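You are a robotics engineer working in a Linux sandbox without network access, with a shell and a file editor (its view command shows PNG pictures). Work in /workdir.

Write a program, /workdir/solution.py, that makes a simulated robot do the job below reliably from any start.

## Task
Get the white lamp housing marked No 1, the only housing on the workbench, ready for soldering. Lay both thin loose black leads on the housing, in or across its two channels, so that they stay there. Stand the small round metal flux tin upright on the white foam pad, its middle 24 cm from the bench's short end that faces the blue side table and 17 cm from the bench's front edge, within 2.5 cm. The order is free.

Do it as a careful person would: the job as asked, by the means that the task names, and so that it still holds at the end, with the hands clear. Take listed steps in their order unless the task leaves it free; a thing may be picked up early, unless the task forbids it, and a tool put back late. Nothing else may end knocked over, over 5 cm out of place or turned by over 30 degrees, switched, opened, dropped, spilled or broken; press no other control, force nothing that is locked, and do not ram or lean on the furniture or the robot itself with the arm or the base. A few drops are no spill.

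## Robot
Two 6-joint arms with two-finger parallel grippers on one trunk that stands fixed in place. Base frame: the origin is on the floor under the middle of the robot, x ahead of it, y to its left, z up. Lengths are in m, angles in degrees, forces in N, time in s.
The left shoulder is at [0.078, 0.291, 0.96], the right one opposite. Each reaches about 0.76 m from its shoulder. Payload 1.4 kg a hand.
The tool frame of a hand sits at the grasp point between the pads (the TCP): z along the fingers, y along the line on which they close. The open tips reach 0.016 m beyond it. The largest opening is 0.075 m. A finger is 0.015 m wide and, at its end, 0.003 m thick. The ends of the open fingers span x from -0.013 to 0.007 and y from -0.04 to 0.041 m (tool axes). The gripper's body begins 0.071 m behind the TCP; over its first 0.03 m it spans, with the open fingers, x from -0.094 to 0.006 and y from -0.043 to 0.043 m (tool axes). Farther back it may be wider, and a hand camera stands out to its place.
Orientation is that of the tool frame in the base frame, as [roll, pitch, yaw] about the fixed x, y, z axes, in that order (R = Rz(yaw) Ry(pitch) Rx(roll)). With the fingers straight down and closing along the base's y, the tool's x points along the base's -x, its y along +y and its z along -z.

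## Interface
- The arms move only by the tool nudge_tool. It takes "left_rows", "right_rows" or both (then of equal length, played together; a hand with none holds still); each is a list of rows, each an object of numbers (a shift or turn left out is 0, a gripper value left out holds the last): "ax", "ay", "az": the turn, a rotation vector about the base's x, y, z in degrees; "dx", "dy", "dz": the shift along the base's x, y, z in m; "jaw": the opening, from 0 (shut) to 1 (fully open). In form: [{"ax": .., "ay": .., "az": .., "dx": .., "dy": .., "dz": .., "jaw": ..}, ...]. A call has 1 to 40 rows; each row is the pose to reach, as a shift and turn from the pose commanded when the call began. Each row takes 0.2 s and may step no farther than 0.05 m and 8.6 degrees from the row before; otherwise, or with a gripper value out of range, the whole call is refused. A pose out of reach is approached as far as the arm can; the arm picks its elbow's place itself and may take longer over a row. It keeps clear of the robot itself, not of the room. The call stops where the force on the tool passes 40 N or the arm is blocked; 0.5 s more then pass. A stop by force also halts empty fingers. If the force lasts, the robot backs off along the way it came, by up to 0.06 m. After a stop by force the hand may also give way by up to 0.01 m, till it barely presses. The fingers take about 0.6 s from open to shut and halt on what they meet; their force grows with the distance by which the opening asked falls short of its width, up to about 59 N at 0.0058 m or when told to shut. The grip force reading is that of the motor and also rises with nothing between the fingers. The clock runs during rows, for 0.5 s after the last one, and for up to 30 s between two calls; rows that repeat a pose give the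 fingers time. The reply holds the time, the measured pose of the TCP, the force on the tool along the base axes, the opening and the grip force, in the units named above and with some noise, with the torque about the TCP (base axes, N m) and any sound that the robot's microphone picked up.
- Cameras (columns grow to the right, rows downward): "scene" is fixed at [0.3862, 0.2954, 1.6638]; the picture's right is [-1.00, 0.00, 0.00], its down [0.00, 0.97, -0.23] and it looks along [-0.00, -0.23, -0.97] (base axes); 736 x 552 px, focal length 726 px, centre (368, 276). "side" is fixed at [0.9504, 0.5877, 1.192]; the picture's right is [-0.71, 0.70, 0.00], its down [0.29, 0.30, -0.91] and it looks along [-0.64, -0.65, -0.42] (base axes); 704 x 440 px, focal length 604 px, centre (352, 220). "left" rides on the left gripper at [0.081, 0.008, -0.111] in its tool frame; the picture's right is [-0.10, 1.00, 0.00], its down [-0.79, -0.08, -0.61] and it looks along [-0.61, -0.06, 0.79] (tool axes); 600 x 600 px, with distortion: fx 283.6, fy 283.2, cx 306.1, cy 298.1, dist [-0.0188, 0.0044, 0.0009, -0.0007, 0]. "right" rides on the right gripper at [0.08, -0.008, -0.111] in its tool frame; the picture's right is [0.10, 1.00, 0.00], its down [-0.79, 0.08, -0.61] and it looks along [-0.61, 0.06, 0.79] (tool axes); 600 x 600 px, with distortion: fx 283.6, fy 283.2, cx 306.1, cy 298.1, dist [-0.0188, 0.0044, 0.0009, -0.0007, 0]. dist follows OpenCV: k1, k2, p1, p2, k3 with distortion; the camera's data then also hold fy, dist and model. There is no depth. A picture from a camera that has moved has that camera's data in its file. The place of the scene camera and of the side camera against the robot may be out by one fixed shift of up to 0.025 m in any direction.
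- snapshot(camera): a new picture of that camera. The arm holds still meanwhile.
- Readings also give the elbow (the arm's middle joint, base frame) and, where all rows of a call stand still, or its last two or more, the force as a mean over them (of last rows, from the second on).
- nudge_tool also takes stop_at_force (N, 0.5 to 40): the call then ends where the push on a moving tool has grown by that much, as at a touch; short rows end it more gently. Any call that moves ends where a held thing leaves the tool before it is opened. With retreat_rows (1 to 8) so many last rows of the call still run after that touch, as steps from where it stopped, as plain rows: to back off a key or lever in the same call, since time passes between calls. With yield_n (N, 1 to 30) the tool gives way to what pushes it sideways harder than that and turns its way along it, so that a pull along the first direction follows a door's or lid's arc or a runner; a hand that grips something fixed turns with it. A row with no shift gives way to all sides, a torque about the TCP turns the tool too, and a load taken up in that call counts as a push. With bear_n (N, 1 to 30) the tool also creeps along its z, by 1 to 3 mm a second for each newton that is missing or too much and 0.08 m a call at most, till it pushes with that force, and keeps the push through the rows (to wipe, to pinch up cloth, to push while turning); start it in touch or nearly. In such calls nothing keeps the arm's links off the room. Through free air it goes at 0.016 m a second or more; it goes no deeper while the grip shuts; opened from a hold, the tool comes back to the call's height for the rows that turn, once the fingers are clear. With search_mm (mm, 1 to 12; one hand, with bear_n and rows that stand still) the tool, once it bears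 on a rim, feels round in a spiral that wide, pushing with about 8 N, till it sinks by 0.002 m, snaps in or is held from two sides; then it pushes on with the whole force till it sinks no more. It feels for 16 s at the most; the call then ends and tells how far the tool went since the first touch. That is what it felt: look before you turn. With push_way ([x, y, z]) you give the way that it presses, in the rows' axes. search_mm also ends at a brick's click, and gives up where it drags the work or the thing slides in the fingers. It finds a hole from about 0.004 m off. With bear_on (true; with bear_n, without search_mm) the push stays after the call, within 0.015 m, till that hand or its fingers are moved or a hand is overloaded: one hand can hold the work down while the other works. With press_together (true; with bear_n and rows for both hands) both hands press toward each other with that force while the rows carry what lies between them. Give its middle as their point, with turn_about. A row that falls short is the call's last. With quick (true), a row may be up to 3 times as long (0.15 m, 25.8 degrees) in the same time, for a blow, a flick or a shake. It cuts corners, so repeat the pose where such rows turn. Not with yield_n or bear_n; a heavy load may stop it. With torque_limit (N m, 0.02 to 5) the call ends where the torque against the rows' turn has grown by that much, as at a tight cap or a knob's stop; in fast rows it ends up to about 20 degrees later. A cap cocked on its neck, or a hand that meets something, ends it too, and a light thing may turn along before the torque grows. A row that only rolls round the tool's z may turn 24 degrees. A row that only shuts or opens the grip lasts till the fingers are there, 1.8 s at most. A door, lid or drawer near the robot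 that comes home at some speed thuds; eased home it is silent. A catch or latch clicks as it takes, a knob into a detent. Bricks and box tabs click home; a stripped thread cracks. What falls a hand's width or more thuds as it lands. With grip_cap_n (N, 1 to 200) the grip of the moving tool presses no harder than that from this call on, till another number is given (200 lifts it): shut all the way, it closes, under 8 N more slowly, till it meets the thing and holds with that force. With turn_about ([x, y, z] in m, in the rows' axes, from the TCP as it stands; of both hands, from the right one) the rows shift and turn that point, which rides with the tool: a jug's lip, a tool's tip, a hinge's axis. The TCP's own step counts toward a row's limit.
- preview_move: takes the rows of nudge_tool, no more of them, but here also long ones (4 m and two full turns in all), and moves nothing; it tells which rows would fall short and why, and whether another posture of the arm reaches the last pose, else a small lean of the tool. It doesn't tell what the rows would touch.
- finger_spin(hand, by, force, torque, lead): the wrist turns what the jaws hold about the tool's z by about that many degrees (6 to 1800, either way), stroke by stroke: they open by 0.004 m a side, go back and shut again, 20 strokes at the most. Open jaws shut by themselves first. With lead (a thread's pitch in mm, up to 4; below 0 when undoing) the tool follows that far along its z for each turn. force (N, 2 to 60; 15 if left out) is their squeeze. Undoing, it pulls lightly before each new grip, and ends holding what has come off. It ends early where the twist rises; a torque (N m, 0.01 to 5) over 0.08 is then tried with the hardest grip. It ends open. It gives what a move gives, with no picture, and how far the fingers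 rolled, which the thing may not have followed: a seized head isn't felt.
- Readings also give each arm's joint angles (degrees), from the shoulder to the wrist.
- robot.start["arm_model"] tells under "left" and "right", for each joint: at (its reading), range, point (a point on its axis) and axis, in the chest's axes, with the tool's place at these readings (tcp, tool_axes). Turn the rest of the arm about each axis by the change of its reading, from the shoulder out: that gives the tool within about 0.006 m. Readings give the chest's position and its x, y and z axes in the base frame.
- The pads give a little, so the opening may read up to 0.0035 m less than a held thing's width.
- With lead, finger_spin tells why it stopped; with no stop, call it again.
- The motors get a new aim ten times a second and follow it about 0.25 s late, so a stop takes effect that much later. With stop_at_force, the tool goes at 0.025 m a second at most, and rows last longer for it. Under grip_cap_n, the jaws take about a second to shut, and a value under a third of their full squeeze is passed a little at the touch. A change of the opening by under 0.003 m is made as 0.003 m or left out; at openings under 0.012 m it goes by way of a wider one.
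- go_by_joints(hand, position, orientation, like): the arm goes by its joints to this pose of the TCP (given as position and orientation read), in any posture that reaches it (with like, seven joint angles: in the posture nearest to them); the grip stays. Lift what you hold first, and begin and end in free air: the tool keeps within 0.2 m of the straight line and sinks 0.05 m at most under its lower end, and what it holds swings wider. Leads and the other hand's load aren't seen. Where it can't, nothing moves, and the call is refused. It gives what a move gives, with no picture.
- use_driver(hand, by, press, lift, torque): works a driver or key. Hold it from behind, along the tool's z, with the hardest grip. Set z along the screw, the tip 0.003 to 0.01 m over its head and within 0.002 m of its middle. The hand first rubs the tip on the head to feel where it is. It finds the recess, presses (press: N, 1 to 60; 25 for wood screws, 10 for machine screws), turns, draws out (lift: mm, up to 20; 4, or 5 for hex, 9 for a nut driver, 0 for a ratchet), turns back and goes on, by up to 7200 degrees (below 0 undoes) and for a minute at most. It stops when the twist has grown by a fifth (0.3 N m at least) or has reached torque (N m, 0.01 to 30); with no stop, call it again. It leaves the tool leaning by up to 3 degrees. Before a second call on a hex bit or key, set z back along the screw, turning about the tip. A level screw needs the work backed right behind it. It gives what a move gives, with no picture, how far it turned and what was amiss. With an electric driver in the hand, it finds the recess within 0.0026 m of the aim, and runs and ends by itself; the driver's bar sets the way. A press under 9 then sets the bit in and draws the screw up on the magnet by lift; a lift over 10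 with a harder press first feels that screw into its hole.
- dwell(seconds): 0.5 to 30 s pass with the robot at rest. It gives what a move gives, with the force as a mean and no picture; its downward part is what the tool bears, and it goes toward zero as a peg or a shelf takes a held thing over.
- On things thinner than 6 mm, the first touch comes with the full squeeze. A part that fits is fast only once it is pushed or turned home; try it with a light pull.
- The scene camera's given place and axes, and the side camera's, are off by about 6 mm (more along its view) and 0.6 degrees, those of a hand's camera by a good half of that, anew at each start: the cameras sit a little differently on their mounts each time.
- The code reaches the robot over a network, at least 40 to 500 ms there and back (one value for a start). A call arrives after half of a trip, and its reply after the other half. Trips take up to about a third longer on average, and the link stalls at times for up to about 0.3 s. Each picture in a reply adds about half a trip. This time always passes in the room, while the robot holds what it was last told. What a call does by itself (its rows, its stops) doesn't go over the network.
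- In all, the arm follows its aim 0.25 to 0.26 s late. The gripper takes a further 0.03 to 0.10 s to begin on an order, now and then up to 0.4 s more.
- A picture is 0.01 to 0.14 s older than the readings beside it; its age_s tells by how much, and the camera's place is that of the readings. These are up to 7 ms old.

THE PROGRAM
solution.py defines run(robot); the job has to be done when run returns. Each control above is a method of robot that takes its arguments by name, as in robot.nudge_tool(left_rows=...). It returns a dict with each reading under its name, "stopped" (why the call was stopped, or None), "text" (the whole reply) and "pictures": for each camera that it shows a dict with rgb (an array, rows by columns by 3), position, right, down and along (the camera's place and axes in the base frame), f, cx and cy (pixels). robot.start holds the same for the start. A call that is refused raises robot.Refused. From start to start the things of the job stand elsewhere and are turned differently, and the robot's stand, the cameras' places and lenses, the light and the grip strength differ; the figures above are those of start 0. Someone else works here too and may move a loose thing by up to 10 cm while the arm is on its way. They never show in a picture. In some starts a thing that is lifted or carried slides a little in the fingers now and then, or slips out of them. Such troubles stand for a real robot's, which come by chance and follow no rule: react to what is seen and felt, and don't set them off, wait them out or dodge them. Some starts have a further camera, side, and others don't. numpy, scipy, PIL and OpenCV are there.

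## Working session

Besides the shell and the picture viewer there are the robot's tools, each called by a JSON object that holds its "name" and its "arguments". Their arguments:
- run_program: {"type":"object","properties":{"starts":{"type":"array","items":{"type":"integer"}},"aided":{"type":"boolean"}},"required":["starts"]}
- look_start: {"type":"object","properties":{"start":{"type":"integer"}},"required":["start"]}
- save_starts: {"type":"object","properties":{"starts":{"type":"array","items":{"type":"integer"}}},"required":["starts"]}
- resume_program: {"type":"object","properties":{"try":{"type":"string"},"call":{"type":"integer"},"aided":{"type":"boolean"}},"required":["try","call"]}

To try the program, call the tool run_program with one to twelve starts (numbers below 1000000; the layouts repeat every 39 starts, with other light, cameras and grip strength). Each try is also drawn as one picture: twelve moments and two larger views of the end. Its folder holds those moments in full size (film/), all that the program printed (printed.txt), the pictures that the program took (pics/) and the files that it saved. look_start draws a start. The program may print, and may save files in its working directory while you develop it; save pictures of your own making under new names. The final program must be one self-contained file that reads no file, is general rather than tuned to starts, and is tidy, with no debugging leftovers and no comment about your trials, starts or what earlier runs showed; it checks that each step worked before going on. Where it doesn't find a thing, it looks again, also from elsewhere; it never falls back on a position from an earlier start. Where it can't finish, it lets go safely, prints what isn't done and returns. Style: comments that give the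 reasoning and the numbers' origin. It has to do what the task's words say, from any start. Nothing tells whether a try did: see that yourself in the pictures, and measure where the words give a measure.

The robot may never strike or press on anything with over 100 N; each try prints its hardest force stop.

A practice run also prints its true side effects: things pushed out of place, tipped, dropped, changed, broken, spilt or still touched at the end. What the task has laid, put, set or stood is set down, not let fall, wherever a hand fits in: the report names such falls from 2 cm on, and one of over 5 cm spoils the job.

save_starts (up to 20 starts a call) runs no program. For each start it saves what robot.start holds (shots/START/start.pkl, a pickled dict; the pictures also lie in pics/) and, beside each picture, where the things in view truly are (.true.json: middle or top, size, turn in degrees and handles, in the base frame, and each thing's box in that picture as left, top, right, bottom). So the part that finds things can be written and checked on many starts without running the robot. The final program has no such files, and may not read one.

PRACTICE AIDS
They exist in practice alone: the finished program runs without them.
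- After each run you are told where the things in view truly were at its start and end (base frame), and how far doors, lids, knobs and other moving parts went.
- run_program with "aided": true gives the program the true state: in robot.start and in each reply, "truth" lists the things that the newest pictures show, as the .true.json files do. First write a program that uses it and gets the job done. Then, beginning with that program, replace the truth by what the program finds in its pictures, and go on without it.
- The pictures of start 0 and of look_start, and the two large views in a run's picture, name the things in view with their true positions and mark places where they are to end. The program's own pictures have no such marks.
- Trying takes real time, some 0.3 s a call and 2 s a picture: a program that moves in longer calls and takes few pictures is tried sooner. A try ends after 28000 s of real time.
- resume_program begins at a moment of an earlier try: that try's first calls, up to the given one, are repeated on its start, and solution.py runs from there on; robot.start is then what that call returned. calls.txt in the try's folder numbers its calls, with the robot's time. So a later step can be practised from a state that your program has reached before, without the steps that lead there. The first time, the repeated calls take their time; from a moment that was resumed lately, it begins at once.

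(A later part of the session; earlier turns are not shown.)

```bash
cd /workdir; wc -l src/*.py; cat src/a_base.py src/b_see.py
```

```text
  117 src/a_base.py
  105 src/b_see.py
  103 src/c_leads.py
   97 src/d_tin.py
  199 src/e_arm.py
  100 src/f_plan.py
  235 src/g_job.py
   30 src/y_debug.py
  986 total
import itertools

import cv2
import numpy as np
from scipy import ndimage
from scipy.spatial import cKDTree
from scipy.spatial.transform import Rotation

UP = np.array([0.0, 0.0, 1.0])
BENCH_Z = 0.760
PAD_Z = 0.762
LEAD_Z = 0.766
HOUSING_Z = 0.811
FLANGE = np.array([0.0709, 0.0491])
GASKET = np.array([0.0618, 0.0154])
CHANNEL_OFFSET = 0.0226
WORK_AREA = np.array([[0.25, -0.35], [0.90, 0.58]])


def turn(axis, degrees):
    """Rotation matrices about one axis, for an angle or an array of angles."""
    vector = np.radians(degrees)[..., None] * np.asarray(axis, float)
    return Rotation.from_rotvec(vector.reshape(-1, 3)).as_matrix().reshape(vector.shape + (3,))


def heading(degrees):
    angle = np.radians(degrees)
    return np.stack([np.cos(angle), np.sin(angle), 0 * angle], -1)


def bearing(vector):
    return np.degrees(np.arctan2(vector[..., 1], vector[..., 0]))


def at_height(xy, z):
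    xy = np.asarray(xy, float)[..., :2]
    return np.concatenate([xy, np.broadcast_to(z, xy.shape[:-1])[..., None]], -1)


def polyline(corners, step=0.004):
    corners = np.asarray(corners, float)
    return np.vstack([np.linspace(a, b, int(np.linalg.norm(b - a) / step) + 2)
                      for a, b in zip(corners, corners[1:])])


def climb(score, start, spread, rounds=14, size=300):
    """Maximise score (rows of parameters -> values) by sampling round the best rows so far."""
    rng = np.random.default_rng(0)
    spread = np.asarray(spread, float)
    best = start + spread * rng.normal(size=(4 * size, len(spread)))
    values = score(best)
    for k in range(rounds):
        keep = np.argsort(-values)[:size // 10]
        best, values = best[keep], values[keep]
        a, b, c = best[rng.integers(len(best), size=(3, size))]
        trial = a + 0.6 * (b - c) + 0.3 * 0.8 ** k * spread * rng.normal(size=a.shape)
        best, values = np.vstack([best, trial]), np.r_[values, score(trial)]
    return best[values.argmax()], values.max()


class View:
    """One picture with the geometry of its camera."""

    def __init__(self, picture, shift=0.0):
        self.rgb = picture["rgb"].astype(np.float32)
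        self.position = np.array(picture["position"]) + shift
        self.axes = np.array([picture["right"], picture["down"], picture["along"]])
        self.focal = np.array([picture["f"], picture.get("fy", picture["f"])])
        self.centre = np.array([picture["cx"], picture["cy"]])
        self.dist = picture.get("dist", np.zeros(5))
        self.hidden = np.zeros(self.rgb.shape[:2], np.float32)

    def project(self, points):
        local = (points - self.position) @ self.axes.T
        depth = np.maximum(local[..., 2], 1e-3)
        x, y = np.clip(local[..., 0] / depth, -2, 2), np.clip(local[..., 1] / depth, -2, 2)
        k1, k2, p1, p2, k3 = self.dist
        r2 = x * x + y * y
        gain = 1 + r2 * (k1 + r2 * (k2 + r2 * k3))
        return self.centre + self.focal * np.stack([x * gain + 2 * p1 * x * y + p2 * (r2 + 2 * x * x),
                                                    y * gain + p1 * (r2 + 2 * y * y) + 2 * p2 * x * y], -1)

    def shade(self, blur=0.6):
        """Log brightness, in which contrasts don't depend on the light."""
        return np.log(cv2.GaussianBlur(self.rgb.mean(2), (0, 0), blur) + 10)


def lookup(image, pixels, outside=0.0):
    """Bilinear samples of an image at an array of (column, row) pairs."""
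    grid = pixels.reshape(-1, pixels.shape[-2], 2).astype(np.float32)
    values = cv2.remap(image, grid, None, cv2.INTER_LINEAR, borderValue=(outside,) * 4)
    return values.reshape(pixels.shape[:-1] + image.shape[2:])


class Chart:
    """A view redrawn from straight above on a level plane: rows along x, columns along y."""

    def __init__(self, view, z, area=WORK_AREA, pitch=0.001):
        self.low, self.pitch, self.z = np.asarray(area[0])[:2], pitch, z
        axes = [np.arange(area[0][k], area[1][k], pitch) for k in (0, 1)]
        self.xy = np.stack(np.meshgrid(*axes, indexing="ij"), -1)
        pixels = view.project(at_height(self.xy, z))
        self.rgb = lookup(view.rgb, pixels)
        self.seen = lookup(view.hidden, pixels, 1.0) < 0.01
        self.matt = cv2.morphologyEx(self.rgb, cv2.MORPH_OPEN, self.disc(0.003))
        bright = self.matt[self.seen] if self.seen.any() else np.ones((1, 3))
        self.white = np.median(bright[bright[:, 1] >= np.percentile(bright[:, 1], 85)], axis=0)

    def disc(self, radius):
        return cv2.getStructuringElement(cv2.MORPH_ELLIPSE, (2 * round(radius / self.pitch) + 1,) * 2)

    def tone(self, image):
        """Log colour against the white of the pad, free of exposure and colour cast."""
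        return np.log((image + 8) / (self.white + 8)).astype(np.float32)

    def at(self, image, points):
        return lookup(image.astype(np.float32), ((points[..., :2] - self.low) / self.pitch)[..., ::-1])


def find_bench(view):
    """The front corner at the short end, and the directions from it into the bench."""
    chart = Chart(view, BENCH_Z)
    tone = cv2.GaussianBlur(chart.tone(chart.matt), (0, 0), 1.0)
    brown = np.where(chart.seen & (tone[..., 1] < -0.35), tone[..., 0] - tone[..., 2], np.nan)
    middle = WORK_AREA.mean(0)
    depth, run = np.arange(-0.33, 0.0, 0.001), np.arange(-0.46, 0.46, 0.002)

    def strip(angle):
        grid = middle + depth[:, None, None] * heading(angle)[:2] + run[:, None] * heading(angle + 90)[:2]
        band = chart.at(brown, grid)
        ridge = band - np.maximum(np.roll(band, 9, 0), np.roll(band, -9, 0))
        return np.clip(np.nan_to_num(ridge), 0, 0.25) / 0.25, grid

    angle = max(np.arange(-15.0, 15.1, 1.0), key=lambda a: strip(a)[0].sum(1).max())
    angle = max(angle + np.arange(-0.75, 0.8, 0.25), key=lambda a: strip(a)[0].sum(1).max())
    ridge, grid = strip(angle)
    row = ndimage.gaussian_filter1d(ridge.sum(1), 2).argmax()
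    if ridge[row].sum() * 0.002 < 0.10:
        return None
    inward, along = heading(angle)[:2], heading(angle + 90)[:2]
    band = grid[row] + np.arange(0.008, 0.14, 0.002)[:, None, None] * inward
    colour = chart.at(tone, band)
    plain = (chart.at(chart.seen, band) > 0.99)
    pad = ndimage.binary_opening(plain & (colour[..., 1] > -0.3), np.ones((15, 40)))
    if not pad.any():
        return None
    pad = ndimage.binary_dilation(pad, iterations=3)
    plain &= ~pad
    glint = chart.at(cv2.blur(np.float32(chart.tone(chart.rgb)[..., 1] - tone[..., 1] > 0.3), (2, 2)), band)

    def step(values, width):
        """What each place along the edge has just before it, less what it has just after."""
        kernel = np.r_[np.ones(width), 0, -np.ones(width)] / width
        return ndimage.correlate1d(values, kernel, axis=min(1, values.ndim - 1))

    usable = ndimage.minimum_filter1d(plain, 7, axis=1)
    count = usable.sum(0) + 10
    change = np.linalg.norm(step(np.stack([colour[..., 1], 4 * (colour[..., 0] - colour[..., 1]),
                                           4 * (colour[..., 2] - colour[..., 1])], -1), 3), axis=-1)
    cues = np.array([(np.minimum(change / 0.3, 1) * usable).sum(0) / count,
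                     np.clip(step((glint * plain).sum(0) / (plain.sum(0) + 10), 8) / 0.1, 0, 1),
                     np.clip(step(ridge[row - 2:row + 3].max(0), 12) / 0.7, 0, 1)])
    pad_end = np.flatnonzero(pad.any(0))[-1]
    total = cues.sum(0) * (run > run[pad_end] - 0.01) * (usable.sum(0) > 8)
    column = total.argmax()
    D('  bench', cues[:, column], ridge[row].sum() * 0.002, angle, np.where(np.abs(run-run[column])>0.015,total,0).max())  #D
    if total[column] < 0.8:
        return None
    return grid[row, column] - 0.0045 * inward, inward, -along


def housing_pattern(a, b):
    """Log brightness of the housing's top at a along it and b across; nan beside it."""
    local = np.abs(np.stack([a, np.abs(b) - CHANNEL_OFFSET], -1))
    value = np.where((local < GASKET + 0.001).all(-1), -1.0, 0.0)
    return np.where((np.abs(a) < FLANGE[0]) & (np.abs(b) < FLANGE[1]), value, np.nan)


def placed(points, poses):
    """Model points under many poses: rows of x, y, z, yaw and two tilts (degrees)."""
    R = Rotation.from_euler("zxy", poses[:, 3:6], degrees=True).as_matrix()
    return poses[:, None, :3] + points @ R.transpose(0, 2, 1)


def find_housing(view, area=WORK_AREA, tilt=0.0):
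    """The middle of the housing's top as x, y, z, yaw of its long side and two tilts."""
    chart = Chart(view, HOUSING_Z, area, 0.002)
    tone = np.clip(chart.tone(chart.rgb)[..., 1], -0.8, -0.2) + 0.5
    tone = np.where(chart.seen, tone, 0).astype(np.float32)
    u, v = np.meshgrid(*[np.arange(-44, 45) * chart.pitch] * 2, indexing="ij")
    best = (-1.0,)
    for yaw in range(0, 180, 5):
        c, s = heading(yaw)[:2]
        pattern = housing_pattern(u * c + v * s, v * c - u * s)
        kernel = np.nan_to_num(pattern - np.nanmean(pattern))
        match = cv2.filter2D(tone, -1, kernel / np.abs(kernel).sum(), borderType=cv2.BORDER_CONSTANT)
        best = max(best, (match.max(), yaw, match.argmax()))
    start = np.r_[chart.xy.reshape(-1, 2)[best[2]], HOUSING_Z, best[1], 0, 0]

    def frame(half, grow, offsets=(CHANNEL_OFFSET, -CHANNEL_OFFSET)):
        t, one = np.linspace(-0.8, 0.8, 9), np.ones(9)
        side = np.vstack([np.c_[t * half[0], one * (half[1] + grow)], np.c_[one * (half[0] + grow), t * half[1]]])
        return at_height(np.vstack([sign * side + [0, offset] for offset in offsets for sign in (1, -1)]), 0.0)

    def fit(pairs, blur, start, spread):
        light, dark = (np.vstack(points) for points in zip(*pairs))
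        shade = view.shade(blur)

        def score(poses):
            a, b = (lookup(shade, view.project(placed(points, poses))) for points in (light, dark))
            return np.tanh(2 * (a - b)).mean(1)

        return climb(score, start, spread, size=200)

    broad = [(frame(GASKET, 0.004), frame(GASKET, -0.006)), (frame(FLANGE, -0.002, [0]), frame(FLANGE, 0.002, [0]))]
    fine = [(frame(GASKET, 0.003), frame(GASKET, 0)), (frame(GASKET, -0.0022), frame(GASKET, 0)),
            (frame(GASKET, -0.0022), frame(GASKET, -0.005))]
    spread = np.array([0.004, 0.004, 0.012, 2.0, tilt, tilt])
    pose, value = fit(broad, 2.0, start, spread)
    pose, value = fit(broad + fine, 0.6, pose, spread * [0.4, 0.4, 0.7, 0.5, 0.5, 0.5])
    D('  housing', pose, best[0], value)  #D
    return pose if value > 0.3 else None
```

```bash
cd /workdir; cat src/c_leads.py src/d_tin.py
```

```text
def find_cable(view, area=WORK_AREA):
    """Points of the iron's yellow cable."""
    chart = Chart(view, LEAD_Z, area, 0.002)
    tone = chart.tone(chart.rgb)
    yellow = (tone[..., 1] - tone[..., 2] > 0.55) & (tone[..., 0] - tone[..., 1] < 0.3) & (tone[..., 1] > -0.7)
    broad = cv2.dilate(cv2.erode(np.uint8(yellow), chart.disc(0.008)), chart.disc(0.014))
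    return chart.xy[yellow & chart.seen & (broad == 0)]


def trace(chart, ridge, middle, yaw, bend):
    """Follow a dark line from a rough arc to both of its ends; gives its points and their strength."""
    run, aside = np.arange(-0.13, 0.131, 0.002), np.arange(-0.04, 0.0401, 0.001)
    arc = middle + run[:, None] * heading(yaw)[:2] + (bend * run ** 2 / 2)[:, None] * heading(yaw + 90)[:2]
    grid = arc[:, None] + aside[:, None] * heading(yaw + 90)[:2]
    gain = chart.at(ridge, grid) - 0.3
    centre = len(run) // 2
    halves = []
    for part in (gain[centre:], gain[centre::-1]):
        total, choices = np.zeros(len(aside)), []
        for row in part[::-1]:
            options = np.stack([np.zeros_like(total), np.roll(total, 1) - 0.25, total, np.roll(total, -1) - 0.25])
            choices.append(options.argmax(0))
            total = row + options.max(0)
        halves.append((total, choices[::-1]))
    first = np.argmax(halves[0][0] + halves[1][0] - 100 * (np.abs(aside) > 0.005))
    cells = []
    for sign, (_, choices) in zip((1, -1), halves):
        column = first
        for k, choice in enumerate(choices):
            cells.append((centre + sign * k, column))
            if choice[column] == 0:
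                break
            column = (column + choice[column] - 2) % len(aside)
    rows, columns = np.array(sorted(set(cells))).T
    if len(rows) < 10:
        return None, 0.0
    offset = np.polyval(np.polyfit(run[rows], aside[columns], 4), run[rows])
    return arc[rows] + offset[:, None] * heading(yaw + 90)[:2], gain[rows, columns].mean() + 0.3


def dark_lines(chart, darkness=0.55):
    """How much each place looks like a thin black line on a lighter ground, from 0 to 1."""
    green = cv2.GaussianBlur(chart.tone(chart.matt)[..., 1], (0, 0), 0.7)
    ground = cv2.morphologyEx(green, cv2.MORPH_CLOSE, chart.disc(0.007))
    ridge = np.clip((ground - green - 0.15) / 0.45, 0, 1) * np.clip((-darkness - green) / 0.3, 0, 1)
    return ridge * (ground > -1.15) * ndimage.binary_erosion(chart.seen, iterations=3)


def find_leads(chart, allowed, yaws=range(0, 180, 5), cover=0.8):
    """Centre lines of the thin black leads, the clearest first."""
    ridge, faint = dark_lines(chart) * allowed, dark_lines(chart, 0.25) * allowed
    D.ridge = chart, ridge.copy()  #D
    run, leads = np.linspace(-0.05, 0.05, 26), []
    for _ in range(4):
        broad, seeds = cv2.dilate(ridge, chart.disc(0.002)), chart.xy[::2, ::2][ridge[::2, ::2] > 0.5]
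        if not len(seeds):
            break
        best = (0.0,)
        for yaw, bend in itertools.product(yaws, (-6, -3, 0, 3, 6)):
            shape = run[:, None] * heading(yaw)[:2] + (bend * run ** 2 / 2)[:, None] * heading(yaw + 90)[:2]
            share = chart.at(broad, seeds[:, None] + shape).mean(1)
            best = max(best, (share.max(), share.argmax(), yaw, bend))
        D('  lead candidate', best[0], seeds[best[1]])  #D
        if best[0] < cover:
            break
        line, strength = trace(chart, faint, seeds[best[1]], *best[2:])
        if line is None:
            break
        D('    strength', strength, 'length', np.linalg.norm(line[-1] - line[0]))  #D
        if 0.085 < np.linalg.norm(line[-1] - line[0]) < 0.19:
            leads.append(line)
        near = np.zeros(ridge.shape, np.uint8)
        cv2.polylines(near, [np.int32((line - chart.low)[:, ::-1] / chart.pitch)], False, 1, 9)
        ridge[near > 0] = 0
    return leads


def track_lead(view, line, about, reach):
    """How far a lead lies beside its expected line at the point about, or None if it isn't there."""
    chart = Chart(view, LEAD_Z, [line.min(0) - 0.04, line.max(0) + 0.04])
    ridge = dark_lines(chart, 0.4)
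    across = heading(bearing(line[-1] - line[0]) + 90)[:2]
    shift, twist = options(np.arange(-reach, reach, 0.0007), range(-10, 11, 2))
    lines = about + (line - about) @ turn(UP, twist)[:, :2, :2].transpose(0, 2, 1) + shift[:, None, None] * across
    weight = 0.1 + np.exp(-(np.linalg.norm(line - about, axis=1) / 0.03) ** 2)
    best = (chart.at(cv2.GaussianBlur(ridge, (0, 0), 1.5), lines) @ weight).argmax()
    seen = chart.at(ndimage.binary_erosion(chart.seen, iterations=5), lines[best][None])
    found = chart.at(cv2.dilate(ridge, chart.disc(0.005)), lines[best][None])
    D('  track', shift[best], twist[best], 'seen', seen.mean(), 'cover', (found * seen).sum() / (seen.sum() + 1e-9))  #D
    return shift[best] * across if seen.mean() > 0.3 and (found * seen).sum() > 0.75 * seen.sum() else None


def within(pose, half, points, margin=0.0):
    """Which points lie over a rectangle with these half sides."""
    local = (points[..., :2] - pose[:2]) @ turn(UP, pose[3])[:2, :2]
    return (np.abs(local) < half + margin).all(-1)


def raised(view, xy, z, height):
    """Where the rays through points at the level z pass the level height."""
    return view.position[:2] + (xy - view.position[:2]) * (view.position[2] - height) / (view.position[2] - z)


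PLATE = np.array([0.087, 0.0605])
PLATE_Z = 0.772
STAND_RODS = [
    (0.004, [(0.051, -0.038, 0.83), (-0.003, -0.038, 0.83), (-0.012, -0.004, 0.83), (-0.014, 0.03, 0.83), (0.05, 0.05, 0.815)]),
    (0.006, [(0.011, 0.051, 0.772), (0.063, 0.052, 0.845), (0.085, 0.051, 0.772), (0.045, 0.051, 0.80)]),
    (0.006, [(0.008, -0.041, 0.772), (0.053, -0.041, 0.855), (0.085, -0.041, 0.772), (0.045, -0.041, 0.80)]),
    (0.024, [(0.031, -0.066, 0.862), (0.098, -0.050, 0.82)]),
    (0.013, [(0.013, -0.068, 0.86), (-0.009, -0.074, 0.863), (-0.097, -0.105, 0.876), (-0.125, -0.112, 0.879)]),
    (0.004, [(-0.125, -0.112, 0.875), (-0.097, -0.113, 0.80), (-0.087, -0.11, 0.77)])]
TIN_RADIUS, TIN_HEIGHT, FLUX_DEPTH = 0.031, 0.023, 0.011


def find_stand(view, bench):
    """The soldering stand's pose, from its dark, warm-coloured plate and the iron's cream handle."""
    chart = Chart(view, PLATE_Z, pitch=0.002)
    tone = chart.tone(cv2.GaussianBlur(view.rgb, (0, 0), 1.0))
    warm = tone[..., 0] - tone[..., 2]
    dark = np.float32((warm > 0.0) & (tone[..., 1] < -0.8) | (tone[..., 1] < -1.4)) * (1 - view.hidden)
    cream = np.float32((warm > 0.1) & (warm < 0.55) & (tone[..., 1] > -0.6))
    corners = np.array([[1, 1], [1, -1], [-1, -1], [-1, 1], [1, 1]])
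    parts = [(1.0, dark, at_height(polyline(corners * (PLATE - 0.005), 0.01), PLATE_Z)),
             (-1.0, dark, at_height(polyline(corners * (PLATE + 0.006), 0.01), PLATE_Z)),
             (0.4, dark, polyline(STAND_RODS[3][1])),
             (0.4, cream, polyline([(-0.04, -0.085, 0.868), (-0.09, -0.102, 0.875)]))]
    mass = cv2.blur(lookup(dark, view.project(at_height(chart.xy, PLATE_Z))), (50, 50))
    mass *= on_bench(bench, chart.xy, 0.08) * cv2.dilate(np.float32(chart.tone(chart.matt)[..., 1] > -0.3), chart.disc(0.08))

    def score(rows):
        poses = np.c_[rows[:, :2], 0 * rows[:, 2], rows[:, 2], 0 * rows[:, :2]]
        return sum(weight * lookup(image, view.project(placed(points, poses))).mean(1) for weight, image, points in parts)

    middle = chart.xy.reshape(-1, 2)[mass.argmax()]
    pose, value = max((climb(score, np.r_[middle, yaw], [0.025, 0.025, 25], size=150) for yaw in range(0, 360, 60)),
                      key=lambda found: found[1])
    D('  stand', pose, value)  #D
    return np.r_[pose[:2], 0, pose[2], 0, 0] if value > 1.0 else None


def on_bench(bench, points, margin):
    corner, inward, along = bench
    return ((points[..., :2] - corner) @ inward > margin) & ((points[..., :2] - corner) @ along > margin)


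def fit_tin(view, rim, spread):
    """Pose of the tin's rim near a guess, from the bright rim, the flux's edge and the foot."""
    radial = heading(np.arange(0, 360, 6.0))

    def flanks(radius, depth, width):
        """Points on a circle of the tin, and beside it as the camera sees it: inside and outside."""
        circle = radius * radial - depth * UP
        normal = np.cross(np.cross(UP, radial), view.position - rim - circle)
        normal *= width / np.linalg.norm(normal, axis=1, keepdims=True)
        return circle, circle - normal, circle + normal

    toward = (view.position - rim) / (view.position - rim)[2]
    near = radial @ toward[:3] > 0.15 * np.linalg.norm(toward[:2]) + 0.05
    lip = flanks(TIN_RADIUS, 0.001, 0.0023)
    flux = flanks(TIN_RADIUS - 0.0033, FLUX_DEPTH, 0.0015)
    open_to_view = np.linalg.norm((flux[1] - flux[1][:, 2:] * toward)[:, :2], axis=1) < TIN_RADIUS - 0.003
    foot = flanks(TIN_RADIUS - 0.002, TIN_HEIGHT, 0.0015)
    groups = [*lip, flux[1][open_to_view], flux[2][open_to_view], foot[1][near], foot[2][near]]
    points, cuts = np.vstack(groups), np.cumsum([len(group) for group in groups])[:-1]
    shade = view.shade()

    def score(rows):
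        values = lookup(shade, view.project(placed(points, np.insert(rows, 3, 0, axis=1))))
        top, inner, outer, paste, wall, side, ground = np.split(values, cuts, axis=1)
        terms = [np.maximum(top - inner, 0), np.abs(top - outer), paste - wall, 0.6 * np.abs(side - ground)]
        return np.tanh(3 * np.hstack(terms)).mean(1)

    found, value = climb(score, np.r_[rim, 0, 0], spread, rounds=18)
    return np.insert(found, 3, 0), value


def find_tin(view, area, rim_height):
    """The rim's middle: a pale, yellowish disc inside a darker ring that fits the tin's outline."""
    chart = Chart(view, PAD_Z + TIN_HEIGHT, area, 0.002)
    tone = chart.tone(cv2.GaussianBlur(chart.matt, (0, 0), 0.7))
    yellow, light = tone[..., 1] - tone[..., 2], tone[..., 1]
    flux = np.clip((yellow + 0.03) / 0.15, 0, 1) * (yellow < 0.6) * (tone[..., 0] - light < 0.13) * (light > -1.05)
    flux = cv2.blur(np.float32(flux * chart.seen), (15, 15))
    pale, dark = cv2.blur(light, (4, 4)), cv2.erode(light, chart.disc(0.004))
    ring = [np.clip(chart.at(pale, chart.xy + 0.018 * way) - chart.at(dark, chart.xy + 0.031 * way), -0.1, 0.3) / 0.3
            for way in heading(np.arange(0, 360, 22.5))[:, :2]]
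    promise = np.mean(ring, axis=0) * np.sqrt(np.maximum(flux, 0))
    found = []
    for _ in range(5):
        middle = chart.xy.reshape(-1, 2)[promise.argmax()]
        if promise.max() > 0.2:
            pose, value = fit_tin(view, np.r_[middle, rim_height(middle)], [0.004, 0.004, 0, 0, 0])
            found.append((value + promise.max(), pose[:3]))
            D('  tin candidate', pose[:2], value, promise.max()) if value + promise.max() > 1.1 else 0  #D
        promise[np.linalg.norm(chart.xy - middle, axis=-1) < 0.03] = 0
    value, rim = max(found, key=lambda f: f[0], default=(0, None))
    return rim if value > 1.2 else None
```

```bash
cd /workdir; cat src/e_arm.py
```

```text
TIP = np.array([0.006, 0.0, 0.016])
FULL_OPENING = 0.075
FINGER_Z = np.array([-0.06, -0.04, -0.016, 0.0, 0.014, 0.016])
FINGER_THICK = np.array([0.030, 0.0205, 0.0099, 0.0058, 0.0036, 0.003])
FINGER_BACK = np.array([-0.094, -0.07, -0.042, -0.024, -0.008, -0.007])
FINGER_RELIEF = np.array([0.009, 0.0066, 0.0033, 0.0015, 0.0006, 0.0005])
HAND_BOXES = [((-0.098, -0.045, -0.085), (0.006, 0.045, -0.058)), ((-0.098, -0.03, -0.19), (-0.014, 0.03, -0.085)),
              ((-0.014, -0.012, -0.116), (0.07, 0.012, -0.106)), ((0.067, -0.022, -0.126), (0.096, 0.022, -0.096))]
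JOINT_LAG = np.array([0.22, 0.85, 0.5, 0.35, 0.25, 0.27])


class Setback(Exception):
    """A step didn't go as planned; the hand withdraws and the bench is surveyed afresh."""


def attitude(yaw, lean):
    """Fingers down, their ends swung by lean toward the heading yaw, closing level across it."""
    return turn(UP, yaw) @ turn([0, 1, 0], -np.asarray(lean, float)) @ np.diag([-1.0, 1.0, -1.0])


def rotvec(matrices):
    return Rotation.from_matrix(matrices).as_rotvec()


def box(low, high, step):
    sides = [np.linspace(a, b, int((b - a) / step) + 2) for a, b in zip(low, high)]
    points = np.stack(np.meshgrid(*sides), -1).reshape(-1, 3)
    return points[((points == low) | (points == high)).any(1)]


def finger_points(opening):
    """Surface points of one finger in the tool frame; the other is its mirror image in y."""
    points = []
    for z in np.linspace(0.016, -0.06, 13):
        thick, back = np.interp(z, FINGER_Z, FINGER_THICK), np.interp(z, FINGER_Z, FINGER_BACK)
        points.append(polyline([(TIP[0], opening / 2, z), (TIP[0], opening / 2 + thick, z),
                                (back, opening / 2 + thick, z), (back, opening / 2, z)], 0.009))
    return np.unique(np.vstack(points), axis=0)


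def hand_points(opening):
    """Surface points of the whole hand, from the fingertip."""
    finger = finger_points(opening)
    return np.vstack([finger, finger * [1, -1, 1]] + [box(*corners, 0.016) for corners in HAND_BOXES]) - TIP


class Chain:
    """Kinematics of one arm up to the fingertip, for many postures at a time."""

    def __init__(self, start, name):
        model, chest, axes = start["arm_model"][name], np.array(start["chest position"]), np.array(start["chest axes"])
        self.used = np.diff(model["range"])[:, 0] > 0
        self.zero, self.range = np.array(model["at"])[self.used], np.array(model["range"])[self.used]
        self.points = chest + np.array(model["point"])[self.used] @ axes
        self.axes = np.array(model["axis"])[self.used] @ axes
        self.axes /= np.linalg.norm(self.axes, axis=1, keepdims=True)
        self.R = Rotation.from_matrix((np.array(model["tool_axes"]) @ axes).T).as_matrix()
        self.tip = chest + np.array(model["tcp"]) @ axes + self.R @ TIP

    def forward(self, q, joints=False):
        R, shift, points, axes = np.tile(np.eye(3), (len(q), 1, 1)), np.zeros((len(q), 3)), [], []
        for point, axis, angle in zip(self.points, self.axes, (q - self.zero).T):
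            points.append(R @ point + shift)
            axes.append(R @ axis)
            R = R @ turn(axis, angle)
            shift = points[-1] - R @ point
        pose = R @ self.tip + shift, R @ self.R
        return pose + (np.stack(points, 1), np.stack(axes, 1)) if joints else pose

    def solve(self, tips, Rs, seed=None, spare=3.0):
        """Joint angles for the poses, kept spare degrees inside their ranges, and which poses they reach."""
        tips, Rs = np.reshape(tips, (-1, 3)), np.reshape(Rs, (-1, 3, 3))
        q = np.zeros((len(tips), 6)) + (self.zero * [0, 1, 1, 1, 1, 0] if seed is None else seed)
        limits = self.range + spare * np.array([[1, -1], [1, -1], [1, -3], [1, -1], [1, -1], [1, -1]])
        for _ in range(25):
            tip, R, points, axes = self.forward(q, True)
            error = np.hstack([tips - tip, 0.2 * rotvec(Rs @ R.transpose(0, 2, 1))])
            if np.abs(error).max() < 2e-5:
                break
            J = np.concatenate([np.cross(axes, tip[:, None] - points), 0.2 * axes], 2)
            step = np.degrees(J @ np.linalg.solve(J.transpose(0, 2, 1) @ J + 1e-4 * np.eye(6), error[..., None]))[..., 0]
            q = np.clip(q + step * np.minimum(1, 25 / (np.abs(step).max(1, keepdims=True) + 1e-9)), *limits.T)
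        return q, np.linalg.norm(error, axis=1) < 0.001

    def line(self, q, tip, R=None, pace=0.02):
        """Postures that take the fingertip from the posture q straight to a pose."""
        (tip0,), (R0,) = self.forward(q[None])
        swing = np.zeros(3) if R is None else rotvec(R @ R0.T)
        count = int(max(np.linalg.norm(tip - tip0) / pace, np.linalg.norm(swing) / 0.1)) + 1
        share = np.linspace(0, 1, count + 1)[1:, None]
        return self.solve(tip0 + share * (tip - tip0), Rotation.from_rotvec(share * swing).as_matrix() @ R0, q)[0]

    def sweep(self, q, goal, pace):
        """Postures evenly between two others; unlike a straight line, they keep within the joints' ranges."""
        tips, Rs = self.forward(np.linspace(q, goal, 9))
        length = np.linalg.norm(np.diff(tips, axis=0), axis=1).sum()
        swing = np.linalg.norm(rotvec(Rs[1:] @ Rs[:-1].transpose(0, 2, 1)), axis=1).sum()
        return np.linspace(q, goal, int(max(length / pace, swing / 0.11)) + 2)[1:]


class Hand:
    def __init__(self, robot, name):
        self.robot, self.name, self.chain = robot, name, Chain(robot.start, name)
        self.mount = np.zeros(3)
        self.load = None
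        self.note(robot.start)
        self.aim = self.q
        side = np.sign(self.chain.points[0, 1])
        self.rest = self.chain.solve(self.chain.points[0] + [0.16, 0.24 * side, 0.08], attitude(52.0 * side, 0.0))[0][0]

    def note(self, reply):
        self.R = Rotation.from_euler("xyz", reply[self.name + "_orientation"], degrees=True).as_matrix()
        self.tip = reply[self.name + "_position"] + self.R @ TIP
        self.opening = reply[self.name + "_opening"]
        self.q = self.chain.solve(self.tip, self.R, np.array(reply[self.name + "_joint angles"])[self.chain.used], 0)[0][0]

    def send(self, aims, jaw=None):
        """Play joint aims as rows."""
        aims = np.vstack([self.chain.sweep(a, b, 0.045) for a, b in zip(np.vstack([self.aim, aims]), aims)])
        for first in range(0, len(aims), 40):
            part = aims[first:first + 40]
            tips, Rs = self.chain.forward(np.vstack([self.aim, part]))
            tcp = tips - Rs @ TIP
            moves = np.hstack([tcp[1:] - tcp[0], np.degrees(rotvec(Rs[1:] @ Rs[0].T))])
            rows = [dict(zip(("dx", "dy", "dz", "ax", "ay", "az"), move)) for move in moves.tolist()]
            if jaw is not None:
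                rows = [dict(row, jaw=jaw / FULL_OPENING) for row in rows]
            reply = self.robot.nudge_tool(**{self.name + "_rows": rows})
            self.note(reply)
            D.moved(self, tips[-1], reply)  #D
            self.aim = self.q if reply["stopped"] else part[-1]
            if self.load is not None and self.opening < 0.0006:
                self.load = None
                raise Setback("the thing slipped from the fingers")
            if reply["stopped"]:
                raise Setback(reply["stopped"])

    def follow(self, path, jaw=None):
        """Move through free air along postures."""
        aims, lead = [], self.aim - self.q
        for step, q in zip(np.diff(np.vstack([self.q, path]), axis=0), path):
            lead = np.where(np.abs(step) > 0.04, JOINT_LAG * np.sign(step), lead)
            aims.append(q + lead)
        self.send(np.array(aims), jaw)
        self.aim = self.aim + 0.5 * (np.abs(step) > 0.3) * (self.q - path[-1])

    def move(self, tip, R=None, jaw=None, pace=0.02):
        self.follow(self.chain.line(self.q, tip, R, pace), jaw)

    def grip(self, opening):
        reply = self.robot.nudge_tool(**{self.name + "_rows": [{"jaw": opening / FULL_OPENING}]})
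        self.note(reply)

    def touch_down(self, floor):
        """Sink in short steps till the hand stays behind its aim; False if it reaches floor without that."""
        q, tip, R = self.q, self.tip, self.R
        while self.tip[2] > floor:
            tip = tip - 0.005 * UP
            goal = self.chain.solve(tip, R, q)[0][0]
            self.send((goal + JOINT_LAG * np.sign(goal - q))[None])
            q = goal
            if self.tip[2] - tip[2] > 0.007:
                return True
        return False

    def ease(self):
        """Take the push off what the hand touches."""
        self.send(self.q[None])

    def view(self, picture=None):
        picture = picture or self.robot.snapshot(camera=self.name)["pictures"][self.name]
        view = View(picture, -self.R @ self.mount)
        finger = finger_points(self.opening)
        for points in (finger, finger * [1, -1, 1], box(*HAND_BOXES[0], 0.02) * [1, 1.3, 1], box(*HAND_BOXES[1], 0.02)):
            outline = cv2.convexHull(np.int32(view.project(self.tip + (points - TIP) @ self.R.T)))
            cv2.fillConvexPoly(view.hidden, outline, 1.0)
        return view

    def calibrate(self, shots):
        """Find how far the camera sits from its stated place, by the outline of the open fingers."""
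        z, half, edge, inward = np.linspace(0.014, -0.035, 12), FULL_OPENING / 2, [], []
        for side in (-1, 1):
            edge += [np.c_[0 * z + TIP[0], side * (half + np.interp(z, FINGER_Z, FINGER_THICK)), z],
                     np.c_[np.interp(z, FINGER_Z, FINGER_BACK), side * (half + np.interp(z, FINGER_Z, FINGER_RELIEF)), z],
                     [(TIP[0], side * (half + 0.0017), 0.0167)] * 3]
            inward += [[(0, -side, 0)] * len(z), [(0, side, 0)] * len(z), [(-0.7, 0, -0.7)] * 3]
        edge, inward = np.vstack(edge) - TIP, 0.0007 * np.vstack(inward)
        shots = [(view, np.log(cv2.GaussianBlur(view.rgb, (0, 0), 1.0) + 10), tip, R) for view, tip, R in shots]

        def score(shifts):
            total = 0
            for view, colour, tip, R in shots:
                a, b = (lookup(colour, view.project(tip + (edge + way * inward + shifts[:, None]) @ R.T)) for way in (1, -1))
                total = total + np.tanh(2 * np.abs(a - b).mean(-1)).mean(1)
            return total

        self.mount = climb(score, np.zeros(3), [0.0035] * 3)[0]
```

```bash
cd /workdir; cat src/f_plan.py src/y_debug.py
```

```text
class Obstacles:
    """What stands on the bench, as balls."""

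    def __init__(self, parts):
        self.tree = cKDTree(np.vstack([points for _, points in parts]))
        self.radii = np.concatenate([np.full(len(points), radius) for radius, points in parts] + [[0.0]])

    def gap(self, points, tips, Rs):
        """For each pose, how near the points that ride with the hand come to anything (up to 3 cm)."""
        world = tips[:, None] + points @ Rs.transpose(0, 2, 1)
        distance, nearest = self.tree.query(world, distance_upper_bound=0.05)
        lever = np.linalg.norm(points, axis=1)
        room = np.minimum(distance - self.radii[nearest], np.where(lever > 0.1, world[..., 2] - PAD_Z, np.inf))
        return (room - 0.05 * lever).min(1).clip(max=0.03)


def options(*ranges):
    return np.array(list(itertools.product(*ranges)), float).T


def pose_cost(hand, tips, Rs, points, obstacles, cost):
    """Add to cost what tight room is worth; poses out of reach, also from 4 cm higher, cost infinitely much."""
    q, able = hand.chain.solve(tips, Rs, spare=6)
    cost = np.where(able, cost, np.inf)
    if able.any():
        gap = obstacles.gap(points, tips[able], Rs[able])
        above = hand.chain.solve(tips[able] + 0.04 * UP, Rs[able], q[able])[1]
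        cost[able] += np.where(above & (gap > 0.0), 10 * (1 - gap / 0.015).clip(0) ** 2, np.inf)
    return cost


def lead_grasps(hand, line, obstacles):
    """Ways to pinch a lead, the best first: cost, tip, attitude, opening, the lead as it then lies in the hand."""
    shift, sense, skew, lean = options(range(-18, 19, 6), (0, 180), range(-60, 61, 15), range(10, 46, 7))
    index = np.int32(len(line) // 2 + shift).clip(4, len(line) - 5)
    tips = at_height(line[index], PAD_Z)
    Rs = attitude(bearing(line[index + 4] - line[index - 4]) + sense + skew, lean)
    openings = 0.026 + 0.0003 * np.abs(skew)
    cost = (shift / 12) ** 2 + (skew / 25) ** 2 + ((lean - 17) / 20) ** 2
    for opening in np.unique(openings):
        some = openings == opening
        cost[some] = pose_cost(hand, tips[some], Rs[some], hand_points(opening), obstacles, cost[some])
    return [(cost[k], tips[k], Rs[k], openings[k], (at_height(line, PAD_Z + 0.003) - tips[k]) @ turn(UP, skew[k]).T @ Rs[k])
            for k in np.argsort(cost)[:40] if np.isfinite(cost[k])]


def lead_place(hand, R, load, housing, laid, obstacles):
    """The best way to lay the held lead across both channels: cost, tip and attitude."""
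    slot, sense, slant = options(np.arange(-0.04, 0.041, 0.01), (0, 180), range(-40, 41, 10))
    flat = load @ R.T
    turns = turn(UP, housing[3] + 90 + sense + slant - bearing(flat[-1] - flat[0]))
    lines = flat @ turns.transpose(0, 2, 1)
    tips = at_height(housing[:2] + slot[:, None] * heading(housing[3])[:2] - lines.mean(1)[:, :2], HOUSING_Z)
    cost = (slant / 20) ** 2 + ((np.abs(slot) - 0.02) / 0.015) ** 2
    if laid:
        apart = cKDTree(np.vstack(laid)).query((tips[:, None] + lines)[..., :2])[0].min(1)
        cost += 10 * (1 - apart / 0.022).clip(0) ** 2
    else:
        cost += 0.3 * (slot * (heading(housing[3]) @ (hand.chain.points[0] - housing[:3])) > 0)
    cost = pose_cost(hand, tips + 0.018 * UP, turns @ R, hand_points(0.016), obstacles, cost)
    best = cost.argmin()
    return cost[best], tips[best], turns[best] @ R


PINCH_DEPTH, PINCH_OPENING = 0.010, 0.021


def tin_points(rim):
    ring = (TIN_RADIUS + 0.001) * heading(np.arange(0, 360, 12.0))
    return rim + np.vstack([ring, ring - TIN_HEIGHT * UP, 0.5 * ring - TIN_HEIGHT * UP])


def wall_point(rim, R, side):
    """Where the fingertips pinch the wall: on the line of closing, down by the flux."""
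    return rim + side * (TIN_RADIUS - 0.002) * R[..., 1] - PINCH_DEPTH * UP


def tin_grasps(hand, rim, obstacles):
    """Ways to pinch the tin's wall, the best first: cost, side and attitude."""
    side, yaw, lean = options((1, -1), range(-180, 180, 6), range(10, 50, 3))
    Rs = attitude(yaw, lean)
    tips = wall_point(rim, Rs, side[:, None])
    cost = pose_cost(hand, tips, Rs, hand_points(PINCH_OPENING), obstacles, ((lean - 20) / 25) ** 2)
    return [(cost[k], side[k], Rs[k]) for k in np.argsort(cost) if np.isfinite(cost[k])]


def tin_place(hand, R, side, goal, obstacles):
    """The free spot nearest to the goal at which this grip can stand the tin: cost, spot and attitude."""
    steps = np.arange(-0.12, 0.121, 0.02)
    spots = at_height(goal + options(steps, steps).T, PAD_Z + TIN_HEIGHT)
    room = obstacles.tree.query(at_height(spots, PAD_Z + 0.01))[0] - TIN_RADIUS
    index, swing = options(np.flatnonzero((room > 0.025) | (np.linalg.norm(spots[:, :2] - goal, axis=1) < 0.001)), range(-90, 91, 15))
    spots, Rs = spots[np.int32(index)], turn(UP, swing) @ R
    miss = np.linalg.norm(spots[:, :2] - goal, axis=1)
    cost = pose_cost(hand, wall_point(spots, Rs, side), Rs, hand_points(PINCH_OPENING), obstacles,
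                     (swing / 90) ** 2 + 5 * (miss > 0.001) + 30 * miss)
    best = cost.argmin()
    return cost[best], spots[best], Rs[best]


class Debug:
    f=None; peeks=True
    def __call__(s,*a):
        def fm(x):
            if isinstance(x,(float,np.floating)): return f'{x:.4g}'
            if isinstance(x,np.ndarray): return '['+' '.join(f'{v:.4f}'.rstrip('0') for v in x.ravel())+']'
            if isinstance(x,list): return '('+', '.join(map(fm,x))+')'
            return str(x)
        if s.f: print(*map(fm,a),file=s.f,flush=True)
    def yl(s,R): return int(round(bearing(-R[:,0]+R[:,2]))),int(round(np.degrees(np.arccos(-R[2,2]))))
    def moved(s,hand,aim,r): s(f'      #{s.n} t{r["time_s"]:.0f}',hand.name[0],hand.tip,'aim',(aim-hand.tip).round(3),'F',np.round(r[hand.name+'_force']),'op',hand.opening,r['stopped'] or '')
    def peek(s,hand):
        if s.peeks: hand.robot.snapshot(camera=hand.name)
    def begin(s,robot):
        import pickle
        s.f=open('log.txt','w'); s.n=0; rec=open('calls.pkl','wb')
        def slim(r): return {**r,'pictures':{c:{k:v for k,v in p.items() if k!='rgb'} for c,p in r['pictures'].items()}}
        pickle.dump(('start',{},slim(robot.start)),rec); seen={}
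        class Proxy:
            start=robot.start; Refused=robot.Refused
            def __getattr__(p,name):
                def call(**kw):
                    s.n+=1; r=getattr(robot,name)(**kw); pickle.dump((name,kw,slim(r)),rec); rec.flush()
                    if name=='snapshot': s(f'    pic #{s.n}',kw['camera'])
                    return r
                return call
        return Proxy()
D=Debug()
```

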